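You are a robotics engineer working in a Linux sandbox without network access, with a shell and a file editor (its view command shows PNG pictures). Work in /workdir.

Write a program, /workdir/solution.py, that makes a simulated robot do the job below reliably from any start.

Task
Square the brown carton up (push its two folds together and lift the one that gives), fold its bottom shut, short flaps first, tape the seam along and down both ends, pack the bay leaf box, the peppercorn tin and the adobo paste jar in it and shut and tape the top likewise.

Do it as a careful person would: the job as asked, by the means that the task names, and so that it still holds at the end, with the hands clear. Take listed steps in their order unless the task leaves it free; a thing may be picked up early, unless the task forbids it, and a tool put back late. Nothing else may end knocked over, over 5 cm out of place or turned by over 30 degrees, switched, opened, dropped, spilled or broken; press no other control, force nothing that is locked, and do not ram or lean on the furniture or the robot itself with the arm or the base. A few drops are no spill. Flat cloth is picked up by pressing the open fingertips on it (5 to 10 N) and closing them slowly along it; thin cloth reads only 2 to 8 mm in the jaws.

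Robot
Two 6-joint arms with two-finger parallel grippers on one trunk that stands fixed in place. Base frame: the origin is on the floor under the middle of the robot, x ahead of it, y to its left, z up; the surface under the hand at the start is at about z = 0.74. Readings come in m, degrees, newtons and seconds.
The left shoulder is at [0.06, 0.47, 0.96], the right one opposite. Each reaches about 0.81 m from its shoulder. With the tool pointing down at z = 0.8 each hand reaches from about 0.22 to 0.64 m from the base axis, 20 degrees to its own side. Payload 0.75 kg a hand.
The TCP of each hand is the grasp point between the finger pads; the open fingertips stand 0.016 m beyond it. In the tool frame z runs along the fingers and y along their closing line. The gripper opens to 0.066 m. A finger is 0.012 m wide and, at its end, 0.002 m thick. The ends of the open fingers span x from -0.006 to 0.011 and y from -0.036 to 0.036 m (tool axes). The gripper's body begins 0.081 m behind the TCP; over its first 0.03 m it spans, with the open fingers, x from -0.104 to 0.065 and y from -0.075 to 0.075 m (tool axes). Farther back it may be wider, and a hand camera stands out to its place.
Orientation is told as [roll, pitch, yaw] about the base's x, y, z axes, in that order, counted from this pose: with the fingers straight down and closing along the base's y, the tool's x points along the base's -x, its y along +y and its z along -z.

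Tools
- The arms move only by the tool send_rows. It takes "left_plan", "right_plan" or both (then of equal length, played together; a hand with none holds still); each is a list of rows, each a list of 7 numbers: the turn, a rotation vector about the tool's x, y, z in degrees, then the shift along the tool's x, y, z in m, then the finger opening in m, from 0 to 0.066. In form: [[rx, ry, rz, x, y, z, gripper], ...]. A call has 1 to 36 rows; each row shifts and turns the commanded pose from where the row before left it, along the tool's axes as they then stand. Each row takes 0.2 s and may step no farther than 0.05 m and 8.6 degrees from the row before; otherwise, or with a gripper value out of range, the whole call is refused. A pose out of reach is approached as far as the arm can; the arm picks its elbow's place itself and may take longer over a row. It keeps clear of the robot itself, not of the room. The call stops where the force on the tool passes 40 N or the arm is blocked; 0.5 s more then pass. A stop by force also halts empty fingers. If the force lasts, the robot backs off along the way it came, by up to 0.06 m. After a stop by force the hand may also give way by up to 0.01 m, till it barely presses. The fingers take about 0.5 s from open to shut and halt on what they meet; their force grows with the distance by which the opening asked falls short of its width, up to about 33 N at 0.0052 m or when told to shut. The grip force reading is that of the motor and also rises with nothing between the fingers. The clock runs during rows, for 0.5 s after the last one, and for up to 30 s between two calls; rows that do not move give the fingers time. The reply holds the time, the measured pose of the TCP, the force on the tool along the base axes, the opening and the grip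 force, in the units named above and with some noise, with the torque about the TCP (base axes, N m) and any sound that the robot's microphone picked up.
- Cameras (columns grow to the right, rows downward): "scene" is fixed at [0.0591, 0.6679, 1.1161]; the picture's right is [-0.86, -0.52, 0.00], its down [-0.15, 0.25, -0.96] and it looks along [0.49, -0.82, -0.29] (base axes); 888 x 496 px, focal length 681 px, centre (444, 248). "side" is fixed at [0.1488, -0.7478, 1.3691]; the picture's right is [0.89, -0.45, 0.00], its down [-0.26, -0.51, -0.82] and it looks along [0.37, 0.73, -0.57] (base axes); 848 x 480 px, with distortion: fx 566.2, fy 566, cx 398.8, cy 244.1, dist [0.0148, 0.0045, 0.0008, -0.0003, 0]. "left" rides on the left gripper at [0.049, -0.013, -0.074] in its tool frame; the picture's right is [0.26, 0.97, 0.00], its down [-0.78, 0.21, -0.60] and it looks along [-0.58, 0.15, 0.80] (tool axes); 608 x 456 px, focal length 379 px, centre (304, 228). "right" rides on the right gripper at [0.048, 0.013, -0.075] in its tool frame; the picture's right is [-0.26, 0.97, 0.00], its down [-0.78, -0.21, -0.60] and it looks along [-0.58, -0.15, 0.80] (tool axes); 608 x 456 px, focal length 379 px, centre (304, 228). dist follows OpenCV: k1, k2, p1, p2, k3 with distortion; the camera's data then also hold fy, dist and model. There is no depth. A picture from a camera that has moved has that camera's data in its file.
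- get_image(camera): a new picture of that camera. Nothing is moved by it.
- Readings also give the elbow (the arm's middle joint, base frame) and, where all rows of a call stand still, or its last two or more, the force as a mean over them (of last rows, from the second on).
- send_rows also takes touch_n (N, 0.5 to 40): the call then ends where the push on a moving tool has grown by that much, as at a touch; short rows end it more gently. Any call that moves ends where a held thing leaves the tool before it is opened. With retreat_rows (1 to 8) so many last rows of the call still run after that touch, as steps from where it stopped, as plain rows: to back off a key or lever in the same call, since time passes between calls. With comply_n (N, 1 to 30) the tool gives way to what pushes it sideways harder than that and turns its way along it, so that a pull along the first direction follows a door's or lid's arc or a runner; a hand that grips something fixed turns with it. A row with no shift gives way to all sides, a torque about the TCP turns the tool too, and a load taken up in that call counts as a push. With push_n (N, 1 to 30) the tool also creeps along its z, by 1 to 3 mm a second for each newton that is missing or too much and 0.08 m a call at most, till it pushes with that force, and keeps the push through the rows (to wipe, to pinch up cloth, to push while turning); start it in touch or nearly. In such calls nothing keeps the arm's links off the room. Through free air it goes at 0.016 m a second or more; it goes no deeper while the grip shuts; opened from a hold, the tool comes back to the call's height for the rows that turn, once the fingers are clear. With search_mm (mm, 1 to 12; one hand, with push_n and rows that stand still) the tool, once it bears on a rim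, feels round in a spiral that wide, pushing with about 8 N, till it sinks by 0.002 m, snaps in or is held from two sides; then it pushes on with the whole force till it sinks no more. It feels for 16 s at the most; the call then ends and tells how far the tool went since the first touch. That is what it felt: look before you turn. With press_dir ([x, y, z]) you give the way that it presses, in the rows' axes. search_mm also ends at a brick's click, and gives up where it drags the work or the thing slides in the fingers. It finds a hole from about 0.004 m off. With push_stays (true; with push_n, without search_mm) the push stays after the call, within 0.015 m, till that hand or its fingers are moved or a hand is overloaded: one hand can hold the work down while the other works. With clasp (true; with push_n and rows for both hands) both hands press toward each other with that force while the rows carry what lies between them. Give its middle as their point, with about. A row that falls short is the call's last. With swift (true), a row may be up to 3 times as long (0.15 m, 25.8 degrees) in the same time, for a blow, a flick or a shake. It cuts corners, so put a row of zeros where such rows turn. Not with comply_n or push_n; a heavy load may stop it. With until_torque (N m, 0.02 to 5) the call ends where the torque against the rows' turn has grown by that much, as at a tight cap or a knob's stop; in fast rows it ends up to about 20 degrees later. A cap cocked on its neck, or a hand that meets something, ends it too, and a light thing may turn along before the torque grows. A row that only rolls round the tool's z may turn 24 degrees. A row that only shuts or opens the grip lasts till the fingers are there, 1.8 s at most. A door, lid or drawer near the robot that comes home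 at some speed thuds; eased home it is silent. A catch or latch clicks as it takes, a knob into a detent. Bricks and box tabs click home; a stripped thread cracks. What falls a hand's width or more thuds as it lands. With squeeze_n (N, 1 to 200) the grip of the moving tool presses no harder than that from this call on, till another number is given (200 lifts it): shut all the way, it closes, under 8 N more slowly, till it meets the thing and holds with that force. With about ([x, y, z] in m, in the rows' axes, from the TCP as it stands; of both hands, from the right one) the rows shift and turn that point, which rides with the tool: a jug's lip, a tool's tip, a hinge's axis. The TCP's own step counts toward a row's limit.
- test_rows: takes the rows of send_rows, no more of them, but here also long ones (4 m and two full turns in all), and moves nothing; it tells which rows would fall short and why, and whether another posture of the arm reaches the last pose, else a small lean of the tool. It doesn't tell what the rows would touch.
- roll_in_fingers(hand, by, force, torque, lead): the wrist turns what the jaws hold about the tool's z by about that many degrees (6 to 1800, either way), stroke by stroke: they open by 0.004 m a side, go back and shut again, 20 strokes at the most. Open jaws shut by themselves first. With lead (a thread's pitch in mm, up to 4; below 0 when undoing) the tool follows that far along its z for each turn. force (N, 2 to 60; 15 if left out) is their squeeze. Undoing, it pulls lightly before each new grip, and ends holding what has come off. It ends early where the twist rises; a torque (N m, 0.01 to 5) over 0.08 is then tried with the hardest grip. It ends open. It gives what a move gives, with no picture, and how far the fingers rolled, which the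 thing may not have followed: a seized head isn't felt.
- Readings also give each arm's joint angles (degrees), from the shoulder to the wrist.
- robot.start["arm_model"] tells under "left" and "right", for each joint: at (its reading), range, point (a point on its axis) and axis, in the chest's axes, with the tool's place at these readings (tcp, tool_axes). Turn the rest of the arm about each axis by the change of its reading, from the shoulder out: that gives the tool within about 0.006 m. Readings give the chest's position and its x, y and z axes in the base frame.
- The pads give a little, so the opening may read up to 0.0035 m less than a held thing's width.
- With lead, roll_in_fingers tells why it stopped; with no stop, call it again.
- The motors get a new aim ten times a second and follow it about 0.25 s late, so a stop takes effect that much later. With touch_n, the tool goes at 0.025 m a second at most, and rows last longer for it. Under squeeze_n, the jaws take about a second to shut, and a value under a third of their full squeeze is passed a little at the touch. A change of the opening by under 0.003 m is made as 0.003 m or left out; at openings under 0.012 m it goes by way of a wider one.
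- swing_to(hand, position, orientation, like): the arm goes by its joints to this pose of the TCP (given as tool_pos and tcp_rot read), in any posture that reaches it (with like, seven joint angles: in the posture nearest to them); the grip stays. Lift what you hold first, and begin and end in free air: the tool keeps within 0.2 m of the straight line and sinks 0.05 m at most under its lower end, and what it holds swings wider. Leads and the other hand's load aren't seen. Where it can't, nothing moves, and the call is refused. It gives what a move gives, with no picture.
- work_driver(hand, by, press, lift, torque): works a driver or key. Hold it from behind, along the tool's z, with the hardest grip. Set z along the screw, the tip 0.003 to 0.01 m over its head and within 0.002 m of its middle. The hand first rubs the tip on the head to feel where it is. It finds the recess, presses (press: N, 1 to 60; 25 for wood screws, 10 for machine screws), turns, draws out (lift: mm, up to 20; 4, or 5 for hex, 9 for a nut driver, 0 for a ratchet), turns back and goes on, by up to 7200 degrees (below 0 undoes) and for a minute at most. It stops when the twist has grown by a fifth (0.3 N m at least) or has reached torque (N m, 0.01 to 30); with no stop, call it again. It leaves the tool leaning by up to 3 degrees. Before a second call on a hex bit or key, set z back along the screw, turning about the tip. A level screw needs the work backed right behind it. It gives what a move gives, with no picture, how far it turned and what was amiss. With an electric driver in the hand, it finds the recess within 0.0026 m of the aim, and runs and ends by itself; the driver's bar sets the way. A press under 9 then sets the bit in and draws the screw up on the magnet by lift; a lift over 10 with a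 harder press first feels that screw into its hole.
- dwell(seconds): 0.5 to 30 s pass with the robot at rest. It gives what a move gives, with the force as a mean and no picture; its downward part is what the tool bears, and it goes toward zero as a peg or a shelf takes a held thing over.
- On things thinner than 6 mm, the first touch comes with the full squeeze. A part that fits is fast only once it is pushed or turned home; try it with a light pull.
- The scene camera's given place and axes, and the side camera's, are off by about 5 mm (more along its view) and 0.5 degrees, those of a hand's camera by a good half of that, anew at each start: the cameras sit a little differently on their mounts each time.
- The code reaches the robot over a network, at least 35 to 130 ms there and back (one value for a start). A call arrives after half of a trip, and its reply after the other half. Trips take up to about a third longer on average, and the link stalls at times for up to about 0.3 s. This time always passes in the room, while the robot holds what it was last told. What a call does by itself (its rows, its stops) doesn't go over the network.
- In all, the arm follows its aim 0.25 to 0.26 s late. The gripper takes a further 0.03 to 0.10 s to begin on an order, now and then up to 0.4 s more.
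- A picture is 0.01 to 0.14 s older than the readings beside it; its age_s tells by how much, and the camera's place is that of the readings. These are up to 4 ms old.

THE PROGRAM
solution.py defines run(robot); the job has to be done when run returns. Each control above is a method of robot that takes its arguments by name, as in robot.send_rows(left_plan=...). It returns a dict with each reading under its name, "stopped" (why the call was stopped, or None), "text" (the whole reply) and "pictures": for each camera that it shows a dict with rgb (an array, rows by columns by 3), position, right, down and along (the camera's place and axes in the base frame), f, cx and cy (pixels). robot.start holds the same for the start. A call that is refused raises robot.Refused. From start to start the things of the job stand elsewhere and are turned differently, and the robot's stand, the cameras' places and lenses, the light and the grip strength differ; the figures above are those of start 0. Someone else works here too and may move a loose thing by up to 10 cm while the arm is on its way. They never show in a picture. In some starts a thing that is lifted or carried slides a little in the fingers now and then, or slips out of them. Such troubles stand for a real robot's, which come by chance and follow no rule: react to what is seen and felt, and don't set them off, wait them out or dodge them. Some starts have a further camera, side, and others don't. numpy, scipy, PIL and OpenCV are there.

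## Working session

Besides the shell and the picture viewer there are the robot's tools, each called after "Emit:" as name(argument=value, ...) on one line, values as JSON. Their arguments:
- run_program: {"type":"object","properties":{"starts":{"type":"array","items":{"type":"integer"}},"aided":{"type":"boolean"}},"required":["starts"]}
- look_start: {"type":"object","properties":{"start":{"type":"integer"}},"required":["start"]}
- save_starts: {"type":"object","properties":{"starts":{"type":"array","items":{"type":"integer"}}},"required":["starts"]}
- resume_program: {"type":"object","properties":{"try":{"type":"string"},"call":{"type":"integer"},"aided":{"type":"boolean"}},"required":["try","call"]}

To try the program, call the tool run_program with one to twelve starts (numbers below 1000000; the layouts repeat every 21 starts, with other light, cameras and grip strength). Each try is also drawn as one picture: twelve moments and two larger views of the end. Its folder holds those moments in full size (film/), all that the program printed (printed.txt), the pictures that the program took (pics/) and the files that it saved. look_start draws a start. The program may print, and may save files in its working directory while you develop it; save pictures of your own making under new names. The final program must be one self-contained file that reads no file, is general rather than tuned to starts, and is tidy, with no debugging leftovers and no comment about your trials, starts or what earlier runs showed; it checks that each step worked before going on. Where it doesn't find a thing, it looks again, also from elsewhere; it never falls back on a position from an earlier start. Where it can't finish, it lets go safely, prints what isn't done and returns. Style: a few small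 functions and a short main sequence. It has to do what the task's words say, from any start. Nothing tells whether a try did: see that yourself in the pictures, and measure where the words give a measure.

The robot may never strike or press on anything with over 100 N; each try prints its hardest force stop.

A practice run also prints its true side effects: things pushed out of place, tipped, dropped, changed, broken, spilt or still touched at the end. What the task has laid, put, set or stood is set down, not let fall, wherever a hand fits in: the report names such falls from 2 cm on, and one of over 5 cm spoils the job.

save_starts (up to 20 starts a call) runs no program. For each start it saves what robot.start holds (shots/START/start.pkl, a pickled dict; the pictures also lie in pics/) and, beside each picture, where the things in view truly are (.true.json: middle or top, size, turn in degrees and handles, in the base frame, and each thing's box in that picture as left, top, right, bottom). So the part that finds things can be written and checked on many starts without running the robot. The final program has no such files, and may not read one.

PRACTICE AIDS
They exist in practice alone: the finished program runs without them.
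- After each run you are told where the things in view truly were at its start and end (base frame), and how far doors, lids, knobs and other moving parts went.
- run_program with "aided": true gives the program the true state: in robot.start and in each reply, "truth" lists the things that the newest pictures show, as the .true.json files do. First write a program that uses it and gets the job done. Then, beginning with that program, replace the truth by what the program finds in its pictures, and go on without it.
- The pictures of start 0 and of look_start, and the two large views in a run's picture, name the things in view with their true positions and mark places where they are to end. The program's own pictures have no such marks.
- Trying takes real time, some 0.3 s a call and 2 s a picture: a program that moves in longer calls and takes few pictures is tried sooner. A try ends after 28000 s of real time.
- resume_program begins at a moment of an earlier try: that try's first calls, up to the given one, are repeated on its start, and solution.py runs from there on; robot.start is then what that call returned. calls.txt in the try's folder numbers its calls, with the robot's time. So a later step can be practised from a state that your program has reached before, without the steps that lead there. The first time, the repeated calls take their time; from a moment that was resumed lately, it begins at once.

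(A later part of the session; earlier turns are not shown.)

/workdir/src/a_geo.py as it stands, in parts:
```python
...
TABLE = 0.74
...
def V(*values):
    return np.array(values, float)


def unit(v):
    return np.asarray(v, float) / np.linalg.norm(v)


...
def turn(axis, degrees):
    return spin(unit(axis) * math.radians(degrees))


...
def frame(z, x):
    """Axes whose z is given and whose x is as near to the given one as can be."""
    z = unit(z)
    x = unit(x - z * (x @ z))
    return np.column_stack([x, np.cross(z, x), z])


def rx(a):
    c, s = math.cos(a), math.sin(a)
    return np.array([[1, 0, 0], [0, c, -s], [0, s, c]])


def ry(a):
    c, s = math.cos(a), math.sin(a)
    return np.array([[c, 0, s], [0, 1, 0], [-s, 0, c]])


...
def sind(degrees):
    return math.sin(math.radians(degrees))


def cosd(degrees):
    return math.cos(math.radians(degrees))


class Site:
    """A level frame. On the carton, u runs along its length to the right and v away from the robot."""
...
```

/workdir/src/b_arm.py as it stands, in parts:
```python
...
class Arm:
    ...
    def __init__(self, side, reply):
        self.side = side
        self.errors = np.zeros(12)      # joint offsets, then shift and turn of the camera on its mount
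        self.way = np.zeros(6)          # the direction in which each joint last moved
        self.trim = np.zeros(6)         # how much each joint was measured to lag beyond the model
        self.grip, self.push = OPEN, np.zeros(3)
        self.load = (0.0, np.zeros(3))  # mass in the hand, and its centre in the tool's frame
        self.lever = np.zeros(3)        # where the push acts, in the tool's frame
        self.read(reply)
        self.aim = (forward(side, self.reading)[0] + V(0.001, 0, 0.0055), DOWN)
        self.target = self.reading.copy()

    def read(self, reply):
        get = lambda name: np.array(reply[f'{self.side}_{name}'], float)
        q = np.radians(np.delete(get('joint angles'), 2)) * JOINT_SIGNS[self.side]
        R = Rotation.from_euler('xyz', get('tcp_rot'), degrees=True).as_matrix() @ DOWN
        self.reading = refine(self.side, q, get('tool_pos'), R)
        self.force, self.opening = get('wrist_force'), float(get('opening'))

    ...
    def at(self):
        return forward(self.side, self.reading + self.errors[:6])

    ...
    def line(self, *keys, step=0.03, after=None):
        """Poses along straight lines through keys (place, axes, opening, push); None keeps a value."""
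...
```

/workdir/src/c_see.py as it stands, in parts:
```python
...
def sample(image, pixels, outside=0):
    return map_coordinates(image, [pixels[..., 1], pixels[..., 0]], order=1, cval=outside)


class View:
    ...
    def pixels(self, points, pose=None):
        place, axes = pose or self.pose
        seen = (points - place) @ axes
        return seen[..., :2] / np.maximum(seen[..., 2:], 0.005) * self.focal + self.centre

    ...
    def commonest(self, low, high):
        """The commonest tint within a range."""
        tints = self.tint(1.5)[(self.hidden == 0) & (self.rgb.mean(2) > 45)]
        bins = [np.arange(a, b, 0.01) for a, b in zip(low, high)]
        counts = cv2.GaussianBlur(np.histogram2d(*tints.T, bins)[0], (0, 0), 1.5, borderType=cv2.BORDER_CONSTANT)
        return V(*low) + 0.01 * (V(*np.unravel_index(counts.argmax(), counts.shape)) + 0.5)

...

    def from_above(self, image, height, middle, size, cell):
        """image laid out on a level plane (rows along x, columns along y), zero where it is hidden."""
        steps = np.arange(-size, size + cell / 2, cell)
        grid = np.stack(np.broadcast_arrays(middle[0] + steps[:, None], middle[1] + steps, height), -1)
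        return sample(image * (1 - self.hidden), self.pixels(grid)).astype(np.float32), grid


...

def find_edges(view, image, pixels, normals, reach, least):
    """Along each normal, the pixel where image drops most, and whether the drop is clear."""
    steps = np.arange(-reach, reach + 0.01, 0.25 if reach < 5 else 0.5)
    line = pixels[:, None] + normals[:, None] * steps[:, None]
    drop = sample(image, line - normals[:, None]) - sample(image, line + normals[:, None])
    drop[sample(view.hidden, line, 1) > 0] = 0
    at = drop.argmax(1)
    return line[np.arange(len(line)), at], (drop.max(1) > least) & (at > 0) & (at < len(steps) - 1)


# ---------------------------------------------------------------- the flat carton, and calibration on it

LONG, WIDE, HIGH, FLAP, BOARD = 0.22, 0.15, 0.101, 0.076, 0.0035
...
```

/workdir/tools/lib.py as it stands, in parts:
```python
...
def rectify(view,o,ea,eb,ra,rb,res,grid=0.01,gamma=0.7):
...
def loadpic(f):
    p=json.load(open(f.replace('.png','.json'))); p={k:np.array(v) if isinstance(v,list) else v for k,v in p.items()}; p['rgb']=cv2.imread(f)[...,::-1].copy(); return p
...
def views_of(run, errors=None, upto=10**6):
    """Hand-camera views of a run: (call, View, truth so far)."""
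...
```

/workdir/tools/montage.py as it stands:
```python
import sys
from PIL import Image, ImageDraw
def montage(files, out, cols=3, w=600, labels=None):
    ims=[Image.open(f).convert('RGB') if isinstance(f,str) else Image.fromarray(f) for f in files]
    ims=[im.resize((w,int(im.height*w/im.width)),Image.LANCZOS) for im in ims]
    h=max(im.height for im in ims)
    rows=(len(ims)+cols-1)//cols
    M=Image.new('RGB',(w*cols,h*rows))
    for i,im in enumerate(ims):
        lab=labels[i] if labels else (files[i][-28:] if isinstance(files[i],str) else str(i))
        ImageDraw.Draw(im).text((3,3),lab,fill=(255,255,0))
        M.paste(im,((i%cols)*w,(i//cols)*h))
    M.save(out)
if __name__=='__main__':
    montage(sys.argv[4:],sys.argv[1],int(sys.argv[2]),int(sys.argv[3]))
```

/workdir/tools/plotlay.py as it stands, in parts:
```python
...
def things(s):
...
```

View /workdir/view/a.png

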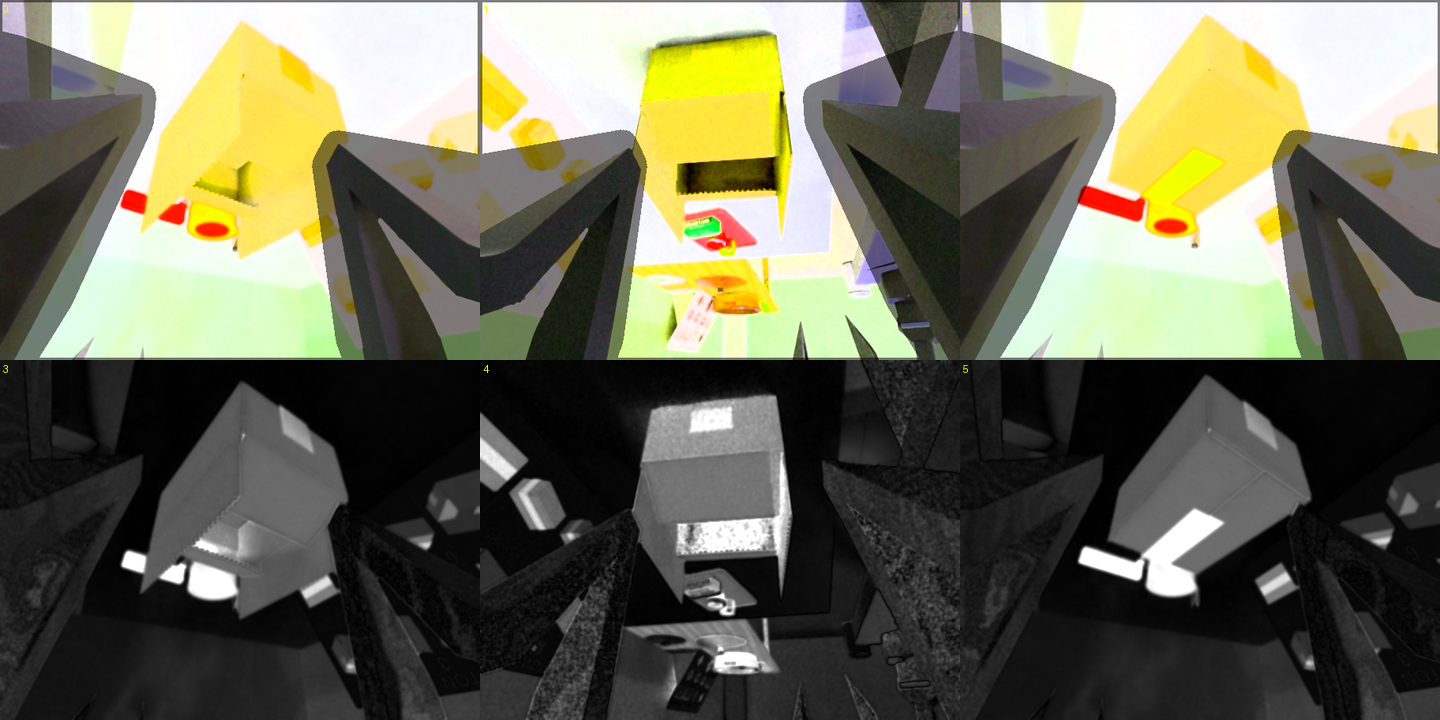

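```bash
cd /workdir && python3 - <<'E'
import re
s=open('src/c_see.py').read()
s=s.replace('''    def from_above(self''','''    def marks(self, colour):
        """From -1 to 1: whether each pixel has a colour (hues and least strength, against the table's); 0 if hidden."""
        low, high, least = colour
        tint = self.tint() - self.arm.grey
        hue, strength = np.degrees(np.arctan2(tint[..., 1], tint[..., 0])), np.linalg.norm(tint, axis=2)
        marks = np.where((hue > low) & (hue < high), np.clip(3 * (strength / least - 1), -1, 1), -1)
        return (marks * (1 - self.hidden) * np.clip(self.rgb.max(2) / 20 - 1, 0, 1)).astype(np.float32)

    def cover(self, bodies, pose):
        """The pixels that convex bodies, each given by its corners, would cover."""
        mask = np.zeros(self.hidden.shape, np.uint8)
        for corners in bodies:
            cv2.fillConvexPoly(mask, cv2.convexHull((self.pixels(corners, pose) * 16).astype(np.int32)), 1, shift=4)
        return mask

    def from_above(self''')
s=s.replace('''def find_edges(''','''def fit_outline(views, colour, bodies, x, steps):
    """Numbers near x for which bodies(x) best covers what has a colour, and from 0 to 1 how well it does."""
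    seen = [(view, view.pose, view.marks(colour)) for view in views]

    def score(x):
        parts = bodies(x)
        return sum(cv2.sumElems(cv2.copyTo(marks, view.cover(parts, pose)))[0] for view, pose, marks in seen)

    x, best = V(*x), score(V(*x))
    for size in 0.5 ** np.arange(7):
        for _ in range(12):
            before = x
            for step in np.diag(V(*steps) * size)[V(*steps) != 0]:
                for trial in (x + step, x - step):
                    if (value := score(trial)) > best:
                        x, best = trial, value
                        break
            if x is before:
                break
            if (value := score(2 * x - before)) > best:
                x, best = 2 * x - before, value
    inside, around = [], []
    for view, pose, marks in seen:
        mask = view.cover(bodies(x), pose)
        rims = [mask - cv2.erode(mask, np.ones((17, 17))), cv2.dilate(mask, np.ones((17, 17))) - mask]
        for found, rim in zip((inside, around), rims):
            found += [marks[(rim > 0) & (marks != 0)]]
    inside, around = np.concatenate(inside), np.concatenate(around)
    return x, (inside.mean() - around.mean()) / 2 if min(len(inside), len(around)) > 200 else 0


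def find_edges(''')
open('src/c_see.py','w').write(s)
s=open('src/b_arm.py').read()
s=s.replace("        self.way = np.zeros(6) ","        self.grey = np.zeros(2)         # the tint that the table has in its camera\n        self.way = np.zeros(6) ")
open('src/b_arm.py','w').write(s)
open('src/d_things.py','w').write('''

# ---------------------------------------------------------------- finding things

CARD, TAPE = (35, 85, 0.17), (45, 85, 0.62)      # hues from and to, and least strength
END, SIDE_WALL = 0.1135, 0.0785                  # from the carton's middle to the outside of its walls
MIDDLE = {'lying': 0.0785, 'inverted': 0.126, 'upright': 0.054}    # height of its middle over the table
RIM = 0.051                                      # from its middle to the creases of the flaps


def block(x, y, z):
    return np.array([(a, b, c) for a in x for b in y for c in z])


def drum(x, y, radius, z):
    return np.array([(x + radius * cosd(a), y + radius * sind(a), c) for a in range(0, 360, 15) for c in z])


def placed(bodies, site):
    return [site.place + body @ site.axes.T for body in bodies]


def carton_bodies(lie, skew, flaps, both_open):
    """The walls, the upper flaps (left, right, near, far) at their angles, and the other flaps if they are open."""
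    bodies = [block((-END, END), (-SIDE_WALL, SIDE_WALL), (-RIM - 0.001, RIM + 0.001))]
    for inward, angle in zip((X, -X, Y, -Y), flaps):
        long = inward[0] == 0
        hinge = block((-0.0015, 0.002), (-0.108, 0.108) if long else (-0.073, 0.073), (0, FLAP if long else 0.074))
        axes = frame(Z, inward)
        for side, fold in [(1, angle)] + [(-1, 0)] * both_open:
            flap = hinge @ (axes @ ry(math.radians(fold))).T - inward * (0.0765 if long else 0.1115)
            bodies.append((flap + Z * (RIM - 0.003 * (not long))) * V(1, 1, side))
    shape = np.column_stack([X, V(sind(skew), cosd(skew), 0), Z])
    shape = rx(math.pi / 2) @ shape if lie == 'lying' else shape
    return [body @ shape.T + Z * MIDDLE[lie] for body in bodies]
''')
s=open('src/e_carton.py').read()
s=re.sub(r"END, SIDE_WALL = .*?creases of the flaps\n\n\n","",s,flags=re.S)
open('src/e_carton.py','w').write(s)
E
cat > /tmp/a.py <<'E'
exec(open('/workdir/tools/lib.py').read())
def shifted(p): return turn(Z, 0.8) @ (V(*p) - V(0.423, -0.038, 0)) + V(0.423, -0.0335, 0)
cal=views_of('008_start10',upto=29)
grey={h:np.median([v.commonest((-0.12,-0.05),(0.2,0.3)) for _,v,_ in cal if v.arm.side==h],0) for h in('left','right')}
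rng=np.random.default_rng(0); ims=[]
for run in ('054','055','056','057','063','064'):
    vs=views_of(run+'_start10')
    for _,v,_ in vs: v.arm.grey=grey[v.arm.side]
    for (c0,a,T0),(c1,b,T) in zip(vs,vs[1:]):
        if c1!=c0+1 or a.arm.side==b.arm.side: continue
        g=lambda n: shifted(T[n]['centre']); c=(g('left wall')+g('right wall'))/2; d=g('right wall')-g('left wall'); flip=d[1]>0; d=-d if flip else d
        yaw=math.degrees(math.atan2(d[1],d[0])); lie='inverted' if c[2]>.84 else 'lying' if c[2]>.81 else 'upright'
        e='top' if lie=='upright' or (lie=='lying' and run=='063') else 'bottom'; fl=[T[f'{n} {e} flap']['now'] for n in('left','right','front','back')]
        both=e=='bottom'
        guess=[0 if f<20 else 65 if f<80 else 90 for f in fl]
        for big in (0,1):
            off=rng.normal(0,1,3)*((.01,.01,3) if not big else (.06,.06,15))
            bodies=lambda x: placed(carton_bodies(lie,x[3],x[4:],both),Site(V(x[0],x[1],TABLE),x[2]))
            t=time.time(); x,q=fit_outline([a,b],CARD,bodies,[*(V(c[0],c[1],yaw)+off),0,*guess],[.024,.024,10,4*both,*[12]*4])
            print(run,c1,lie,'err',((x[:2]-c[:2])*1000).round(1),'%.1f'%(x[2]-yaw),'skew %.1f/%.1f'%(x[3],T['left wall']['now']-90),x[4:].round(),np.round(fl),'q %.2f t %.1f'%(q,time.time()-t),off.round(2) if big else '')
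        for v in (a,b):
            im=v.rgb.astype(np.uint8).copy(); cv2.drawContours(im,cv2.findContours(v.cover(bodies(x),v.pose),0,1)[0],-1,(0,255,255)); ims.append(im)
montage(ims[:12],'/workdir/view/a.png',4,400)
E
python3 /tmp/a.py
```

```text
054 58 lying err [-0.2 -0.6] -0.3 skew -0.8/0.8 [ 1.  0. -2.  2.] [ 0. -0.  0.  0.] q 0.81 t 0.3 
054 58 lying err [-3.1 -2.5] 1.0 skew -0.5/0.8 [-7.  4. 16.  9.] [ 0. -0.  0.  0.] q 0.80 t 0.4 [ 0.01 -0.03  5.42]
054 72 inverted err [10.  -0.7] -7.9 skew 3.7/-0.5 [-5. -8. -0.  7.] [ 0. -0.  0.  0.] q 0.62 t 0.2 
054 72 inverted err [-0.9  2.4] 0.2 skew 4.8/-0.5 [-5. -4. -1. -2.] [ 0. -0.  0.  0.] q 0.73 t 0.3 [-0.08 -0.04  0.62]
054 92 inverted err [-0.   0.1] 0.0 skew 3.2/-1.5 [77. 65. -2.  0.] [69. 69.  0.  0.] q 0.73 t 0.2 
054 92 inverted err [-7.9 -7.2] 4.6 skew -3.9/-1.5 [77. 65.  6. -2.] [69. 69.  0.  0.] q 0.57 t 0.2 [-0.04 -0.03 -4.74]
056 201 inverted err [ 1.1 -0.8] -0.4 skew 1.4/0.2 [90. 90. 50. 50.] [87. 87. 53. 49.] q 0.71 t 0.2 
056 201 inverted err [ 1.  -0.9] -0.4 skew 1.3/0.2 [-16.  81.  52.  50.] [87. 87. 53. 49.] q 0.72 t 0.3 [ 0.08 -0.04  5.27]
056 213 inverted err [-15.    6.9] 0.3 skew -12.3/-0.4 [90. 90. 42. 14.] [87. 87. 53. 53.] q 0.71 t 0.2 
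056 213 inverted err [-7.3  2.5] 0.2 skew -6.5/-0.4 [90. 76. 43. 23.] [87. 87. 53. 53.] q 0.72 t 0.2 [-0.06 -0.03  3.3 ]
057 207 inverted err [-1.1 -1.3] 0.5 skew 1.6/-0.6 [71. 87. 90. 87.] [90. 90. 90. 90.] q 0.76 t 0.2 
057 207 inverted err [ 0.6 -0.2] -0.9 skew 3.4/-0.6 [69. 90. 87. 93.] [90. 90. 90. 90.] q 0.75 t 0.2 [0.03 0.01 5.33]
057 232 inverted err [-0.5 -3.9] 0.6 skew 0.8/-0.5 [90. 90. 90. 90.] [90. 90. 90. 90.] q 0.79 t 0.2 
057 232 inverted err [-0.4 -3.5] 0.2 skew 0.5/-0.5 [90. 90. 90. 90.] [90. 90. 90. 90.] q 0.79 t 0.2 [ 0.09 -0.08 22.71]
063 220 inverted err [ -9.4 -14.3] -0.9 skew 12.9/-0.6 [90. 90. 87. 85.] [90. 90. 90. 90.] q 0.74 t 0.2 
063 220 inverted err [-0.8 -2.5] 1.3 skew 2.7/-0.6 [87. 90. 92. 90.] [90. 90. 90. 90.] q 0.80 t 0.3 [-0.02  0.09 29.4 ]
063 233 inverted err [-4.5  2.7] 0.1 skew -6.2/-0.6 [90. 90. 90. 90.] [90. 90. 90. 90.] q 0.80 t 0.2 
063 233 inverted err [-0.1  0.1] -1.4 skew -0.6/-0.6 [90. 90. 90. 90.] [90. 90. 90. 90.] q 0.80 t 0.2 [-0.07 -0.    9.85]
063 247 inverted err [-0.9  2.5] 0.0 skew 4.3/-0.6 [68. 90. 88. 88.] [90. 90. 90. 90.] q 0.79 t 0.2 
063 247 inverted err [0.9 4.3] -1.8 skew 5.8/-0.6 [90. 90. 90. 90.] [90. 90. 90. 90.] q 0.78 t 0.2 [ 0.04 -0.07 -9.93]
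063 297 inverted err [-1.4 -5.7] 0.8 skew -4.9/-0.6 [67. 90. 90. 90.] [90. 90. 90. 90.] q 0.70 t 0.2 
063 297 inverted err [-1.3  0.2] 0.5 skew 2.6/-0.6 [68. 87. 88. 88.] [90. 90. 90. 90.] q 0.76 t 0.2 [-0.03  0.02 -3.88]
063 311 lying err [ 66.1 -10.4] 1.1 skew 0.0/-0.6 [-3.  8. 18. 23.] [ 0. -0.  1.  1.] q 0.78 t 0.2 
063 311 lying err [ 65.8 -10.4] 2.1 skew 0.0/-0.6 [ -6.   6.  19. -47.] [ 0. -0.  1.  1.] q 0.71 t 0.3 [-0.13  0.   10.26]
063 326 upright err [-0.1 -2.4] -0.5 skew 0.0/-0.6 [ 5.  6. 54.  5.] [ 1. -0.  1.  1.] q 0.76 t 0.2 
063 326 upright err [-1.2 -2.2] 0.3 skew 0.0/-0.6 [ 5.  5. 48.  4.] [ 1. -0.  1.  1.] q 0.75 t 0.2 [-0.08 -0.04 14.03]
064 348 upright err [ 0.5 -2.5] -0.1 skew 0.0/-0.6 [65. 43. -1.  5.] [66. 68.  1.  1.] q 0.73 t 0.1 
064 348 upright err [ 0.3 -3.2] -0.1 skew 0.0/-0.6 [65. 44. -0.  5.] [66. 68.  1.  1.] q 0.73 t 0.2 [ -0.04  -0.02 -16.37]
064 471 upright err [-0.  -2.7] -0.1 skew 0.0/-0.5 [87. 90. 90. 90.] [90. 90. 90. 90.] q 0.70 t 0.2 
064 471 upright err [ 0.  -2.9] -0.1 skew 0.0/-0.5 [84. 90. 90. 96.] [90. 90. 90. 90.] q 0.71 t 0.2 [ 0.08 -0.05 25.34]
```

View /workdir/view/a.png

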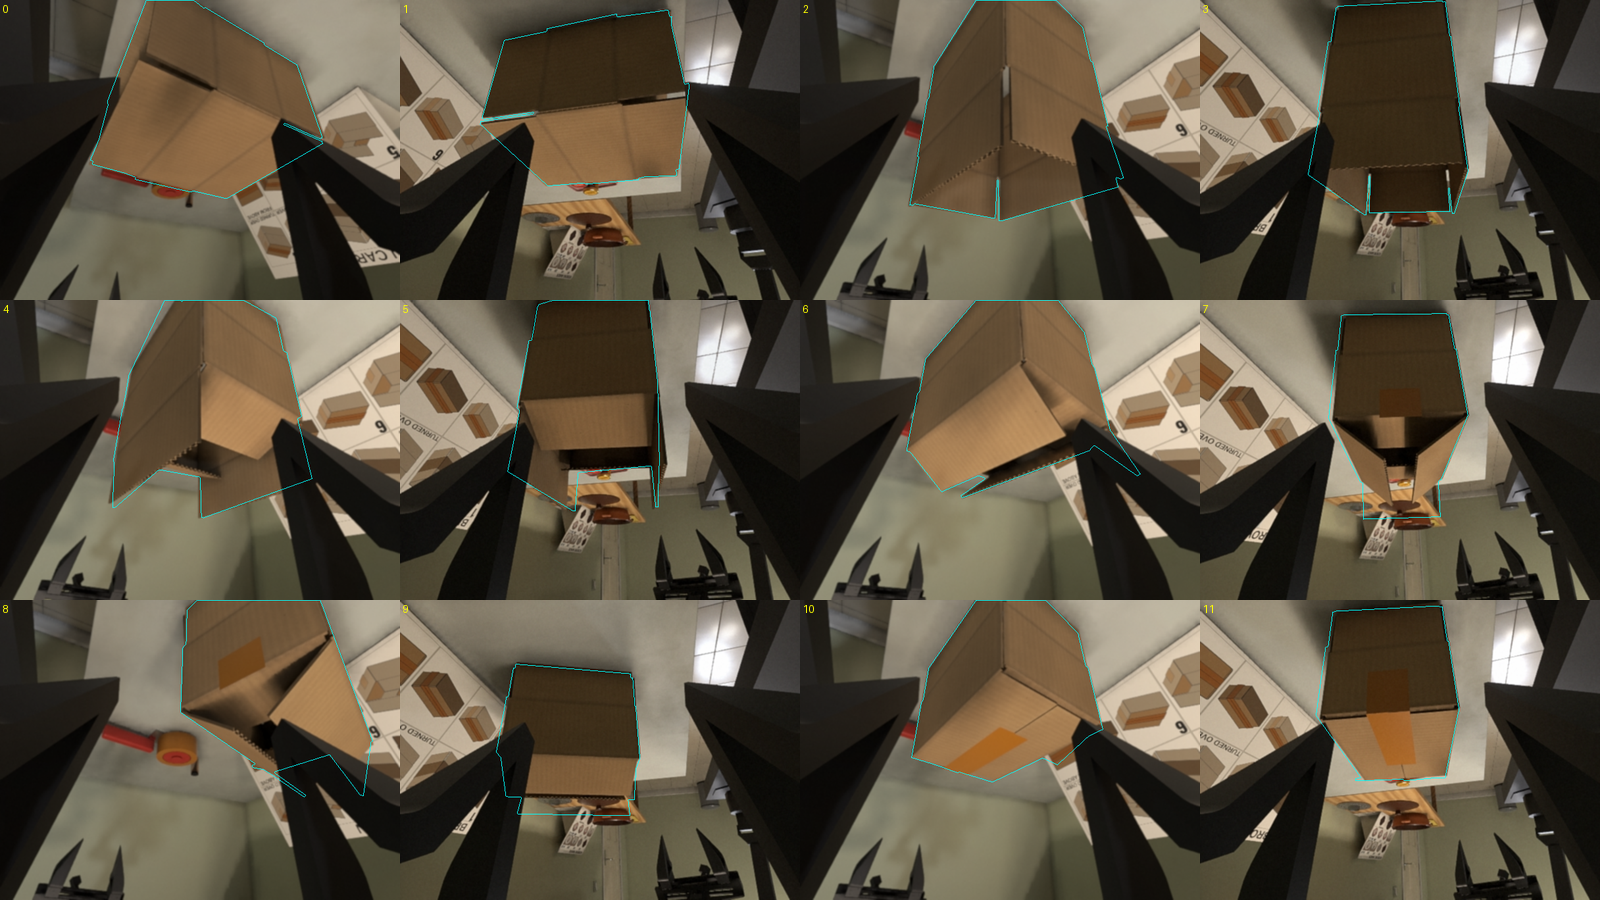

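```bash
cd /workdir && python3 - <<'E'
import re
s=open('src/c_see.py').read()
a=s.index('def fit_outline('); b=s.index('def find_edges(')
s=s[:a]+s[b:]
s=s.replace('''# ---------------------------------------------------------------- the flat carton, and''','''def climb(score, x, steps):
    """Pattern search for the x with the highest score."""
    best = score(x)
    for size in (1, 0.5, 0.25, 0.12):
        for _ in range(15):
            before = x
            for step in np.diag(steps * size)[steps != 0]:
                for trial in (x + step, x - step):
                    if (value := score(trial)) > best:
                        x, best = trial, value
                        break
            if x is before:
                break
    return x


def outline(view, bodies):
    """Points on the outline of convex bodies, as a mix of their corners; and the outward direction at each."""
    corners, mixes, normals, first = view.pixels(np.vstack(bodies)), [], [], 0
    for body in bodies:
        hull = first + cv2.convexHull(corners[first:first + len(body)].astype(np.float32), returnPoints=False).ravel()
        first += len(body)
        for a, b in zip(hull, np.roll(hull, -1)):
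            side = corners[b] - corners[a]
            count = round(np.linalg.norm(side) / 5)
            for share in (np.arange(count) + 0.5) / max(count, 1):
                mixes.append(np.bincount([a, b], [1 - share, share], len(corners)))
                normals.append(unit(side[::-1] * V(1, -1)))
    mixes, normals = np.reshape(mixes, (-1, len(corners))), np.reshape(normals, (-1, 2))
    outer = sample(view.cover(bodies, view.pose), mixes @ corners + 2 * normals) == 0
    keep = outer & (sample(view.hidden, mixes @ corners, 1) == 0)
    return mixes[keep], normals[keep]


def fit_outline(views, colour, bodies, guess, doubt):
    """Numbers (x, y, yaw, ...) for which bodies() has the outline of a colour, and the share of it that is seen so."""
    marks, poses = [view.marks(colour) for view in views], [view.pose for view in views]
    x, doubt = V(*guess), V(*doubt)

    def overlap(x):
        parts = bodies(x)
        return sum(cv2.sumElems(cv2.copyTo(image, view.cover(parts, pose)))[0]
                   for view, pose, image in zip(views, poses, marks))

    def misses(x):
        corners = np.vstack(bodies(x))
        return np.concatenate([((mixes @ view.pixels(corners, pose) - found) * normals).sum(1)
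                               for view, pose, (mixes, found, normals) in zip(views, poses, edges)])

    x = climb(overlap, x, doubt / 2 * (np.arange(len(x)) < 3))
    for reach in (14, 8, 4, 3):
        edges, count = [], 0
        for view, image in zip(views, marks):
            mixes, normals = outline(view, bodies(x))
            found, clear = find_edges(view, image, mixes @ view.pixels(np.vstack(bodies(x))), normals, reach, 0.4)
            edges.append((mixes[clear], found[clear], normals[clear]))
            count += len(mixes)
        scaled = least_squares(lambda y: np.r_[misses(guess + y * doubt), 3 * y], (x - guess) / (doubt + 1e-9),
                               loss='soft_l1' if reach > 5 else 'cauchy', f_scale=1.5, xtol=1e-3, ftol=1e-4).x
        x = guess + scaled * doubt
    return x, (np.abs(misses(x)) < 2.5).sum() / max(count, 20)


# ---------------------------------------------------------------- the flat carton, and''')
open('src/c_see.py','w').write(s)
s=open('/tmp/a.py').read()
s=s.replace("[.024,.024,10,4*both,*[12]*4]","[.05,.05,20,2*both,*[8]*4]")
open('/tmp/a.py','w').write(s)
E
python3 /tmp/a.py
```

```text
054 58 lying err [-0.2 -0.8] -0.3 skew -1.1/0.8 [-2. -0. -2.  2.] [ 0. -0.  0.  0.] q 0.90 t 0.2 
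054 58 lying err [-0.2 -0.8] -0.2 skew -1.1/0.8 [-2. -0. -2.  2.] [ 0. -0.  0.  0.] q 0.90 t 0.2 [ 0.01 -0.03  5.42]
054 72 inverted err [-0.4 -1.3] 0.2 skew 1.9/-0.5 [-6. -4. -2. -1.] [ 0. -0.  0.  0.] q 0.83 t 0.2 
054 72 inverted err [-0.4 -1.3] 0.3 skew 2.0/-0.5 [-7. -4. -2. -1.] [ 0. -0.  0.  0.] q 0.83 t 0.2 [-0.08 -0.04  0.62]
054 92 inverted err [-0.2  0.6] 0.0 skew 3.2/-1.5 [65. 65. -2. -1.] [69. 69.  0.  0.] q 0.75 t 0.2 
054 92 inverted err [-0.9  2. ] 0.1 skew 4.2/-1.5 [65. 65. -1. -2.] [69. 69.  0.  0.] q 0.70 t 0.2 [-0.04 -0.03 -4.74]
056 201 inverted err [-0.6 -1.8] 0.6 skew 0.5/0.2 [90. 90. 51. 77.] [87. 87. 53. 49.] q 0.66 t 0.2 
056 201 inverted err [-0.6 -1.8] 0.6 skew 0.5/0.2 [90. 90. 51. 75.] [87. 87. 53. 49.] q 0.66 t 0.2 [ 0.08 -0.04  5.27]
056 213 inverted err [-6.8  2.1] -0.0 skew -6.4/-0.4 [90. 90. 65. 52.] [87. 87. 53. 53.] q 0.72 t 0.2 
056 213 inverted err [-6.9  2.2] 0.0 skew -6.4/-0.4 [90. 90. 65. 52.] [87. 87. 53. 53.] q 0.72 t 0.2 [-0.06 -0.03  3.3 ]
057 207 inverted err [-0.6 -1.9] 0.0 skew 1.7/-0.6 [90. 90. 89. 91.] [90. 90. 90. 90.] q 0.84 t 0.2 
057 207 inverted err [-0.6 -1.8] 0.1 skew 1.6/-0.6 [90. 90. 89. 91.] [90. 90. 90. 90.] q 0.84 t 0.2 [0.03 0.01 5.33]
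057 232 inverted err [-0.3 -3.5] 0.3 skew 1.0/-0.5 [90. 90. 89. 93.] [90. 90. 90. 90.] q 0.85 t 0.2 
057 232 inverted err [-0.3 -3.5] 0.3 skew 1.0/-0.5 [90. 90. 89. 93.] [90. 90. 90. 90.] q 0.86 t 0.2 [ 0.09 -0.08 22.71]
063 220 inverted err [-0.3 -1.6] 0.4 skew 1.2/-0.6 [90. 90. 90. 92.] [90. 90. 90. 90.] q 0.89 t 0.2 
063 220 inverted err [-0.3 -1.6] 0.4 skew 1.2/-0.6 [90. 90. 91. 92.] [90. 90. 90. 90.] q 0.89 t 0.2 [-0.02  0.09 29.4 ]
063 233 inverted err [-1.1  0.1] -0.7 skew -0.4/-0.6 [90. 90. 91. 90.] [90. 90. 90. 90.] q 0.88 t 0.2 
063 233 inverted err [-1.1  0.1] -0.7 skew -0.5/-0.6 [90. 90. 91. 90.] [90. 90. 90. 90.] q 0.88 t 0.2 [-0.07 -0.    9.85]
063 247 inverted err [-0.6  1.8] -0.3 skew 3.7/-0.6 [90. 90. 89. 93.] [90. 90. 90. 90.] q 0.83 t 0.2 
063 247 inverted err [-0.6  1.8] -0.3 skew 3.8/-0.6 [90. 90. 89. 93.] [90. 90. 90. 90.] q 0.83 t 0.2 [ 0.04 -0.07 -9.93]
063 297 inverted err [-0.3  1. ] -0.3 skew 3.5/-0.6 [90. 90. 89. 91.] [90. 90. 90. 90.] q 0.85 t 0.2 
063 297 inverted err [-0.3  0.9] -0.3 skew 3.6/-0.6 [90. 90. 89. 91.] [90. 90. 90. 90.] q 0.86 t 0.2 [-0.03  0.02 -3.88]
063 311 lying err [ 72.4 -13.1] -0.5 skew 0.0/-0.6 [-3. -0.  5. -1.] [ 0. -0.  1.  1.] q 0.74 t 0.1 
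063 311 lying err [ 72.5 -13.1] -0.4 skew 0.0/-0.6 [-3. -0.  5. -1.] [ 0. -0.  1.  1.] q 0.74 t 0.2 [-0.13  0.   10.26]
063 326 upright err [0.6 1. ] -0.6 skew 0.0/-0.6 [ 7.  3. -0.  5.] [ 1. -0.  1.  1.] q 0.77 t 0.1 
063 326 upright err [0.7 1. ] -0.6 skew 0.0/-0.6 [ 7.  3. -0.  5.] [ 1. -0.  1.  1.] q 0.77 t 0.1 [-0.08 -0.04 14.03]
064 348 upright err [ 0.1 -3.8] -0.1 skew 0.0/-0.6 [65. 65. -1.  5.] [66. 68.  1.  1.] q 0.63 t 0.1 
064 348 upright err [ 0.  -3.8] -0.1 skew 0.0/-0.6 [65. 65. -1.  5.] [66. 68.  1.  1.] q 0.63 t 0.1 [ -0.04  -0.02 -16.37]
064 471 upright err [-0.2 -3.9] 0.2 skew 0.0/-0.5 [90. 90. 89. 90.] [90. 90. 90. 90.] q 0.58 t 0.2 
064 471 upright err [-0.2 -3.9] 0.2 skew 0.0/-0.5 [90. 90. 89. 90.] [90. 90. 90. 90.] q 0.58 t 0.2 [ 0.08 -0.05 25.34]
```

```bash
cd /workdir && cat > /tmp/a.py <<'E'
exec(open('/workdir/tools/plotlay.py').read().split("if __name__")[0])
ims=[]
for s in (10,5,16,18,8,20,6,52):
    T,c,yaw=things(s%21)
    vs=views_of(f'008_start{s}',upto=29)
    grey={h:np.median([v.commonest((-0.12,-0.05),(0.2,0.3)) for _,v,_ in vs if v.arm.side==h],0) for h in('left','right')}
    t=T['leaflet']; S=Site(V(*t['centre'][:2],TABLE),t['yaw']); print(s,t['size'],t['centre'],t['yaw'])
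    P=np.array([S.at(a*.21,-.0965+b*.193,b*.265) for a in np.linspace(-1,1,9) for b in np.linspace(0,1,9)])
    v=max((v for _,v,_ in vs),key=lambda v:(sample(v.hidden,v.pixels(P),1)==0).sum())
    tt=v.tint(2)-grey[v.arm.side]; px=v.pixels(P); ok=sample(v.hidden,px,1)==0
    print('  ',ok.sum(),np.median(sample(tt[...,0],px[ok])).round(3),np.median(sample(tt[...,1],px[ok])).round(3))
    im=v.rgb.astype(np.uint8).copy(); cv2.polylines(im,[v.pixels(P[[0,8,80,72]]).astype(np.int32)],True,(0,255,255)); ims.append(im)
montage(ims,'/workdir/view/a.png',4,400)
E
python3 /tmp/a.py
```

```text
10 [0.42, 0.193, 0.265] [0.744, -0.195, 0.873] -92.0
   46 0.028 0.009
5 [0.42, 0.193, 0.265] [0.698, -0.266, 0.873] -88.0
   40 0.034 0.01
16 [0.42, 0.193, 0.265] [0.622, -0.263, 0.873] -80.0
   26 0.028 0.012
18 [0.42, 0.193, 0.265] [0.726, -0.105, 0.873] -91.0
   53 0.031 0.071
8 [0.42, 0.193, 0.265] [0.735, -0.215, 0.873] -90.0
   53 0.031 0.023
20 [0.42, 0.193, 0.265] [0.754, -0.192, 0.873] -90.0
   44 0.039 0.021
6 [0.42, 0.193, 0.265] [0.68, -0.208, 0.873] -92.0
   39 0.033 0.012
52 [0.42, 0.193, 0.265] [0.744, -0.195, 0.873] -92.0
   44 0.027 0.015
```

View /workdir/view/a.png

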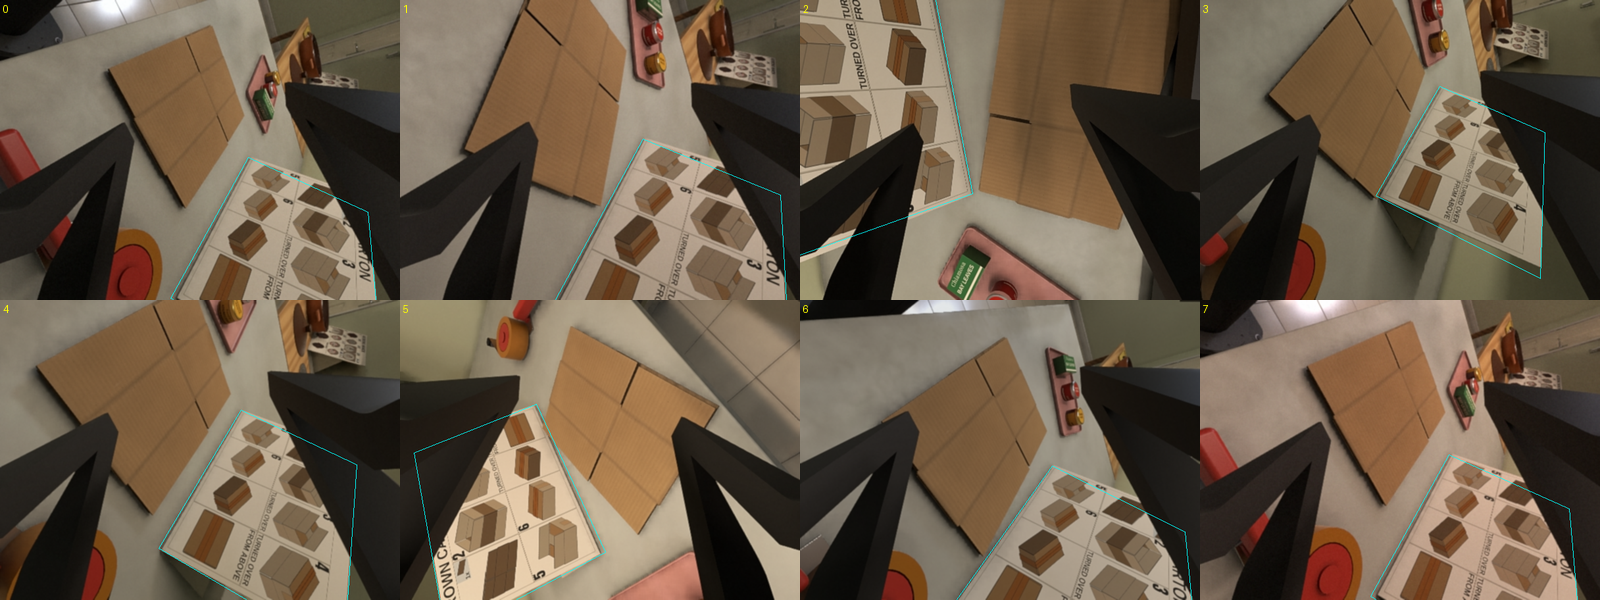

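```bash
cd /workdir && cat > /tmp/a.py <<'E'
exec(open('/workdir/tools/plotlay.py').read().split("if __name__")[0])
ims=[]
for s in range(21):
    p=loadpic(f'/workdir/shots/{s}/pics/000_scene.png')
    class W:
        rgb=p['rgb'].astype(np.float32)
        def pixels(P):
            d=P-p['position']; z=np.maximum(d@p['along'],.01); return np.stack([d@p['right']/z*p['f']+p['cx'],d@p['down']/z*p['f']+p['cy']],-1)
    im=rectify(W,V(0,0,TABLE),-Y,X,(-.3,1.0),(0.1,0.8),0.004,grid=0)
    for x in (.2,.3,.4): cv2.line(im,(0,int((.8-x)/.004)),(330,int((.8-x)/.004)),(0,255,255))
    cv2.line(im,(250,0),(250,200),(0,255,255)); ims.append(im)
montage(ims,'/workdir/view/a.png',5,325)
E
python3 /tmp/a.py
```

```text
(no output)
```

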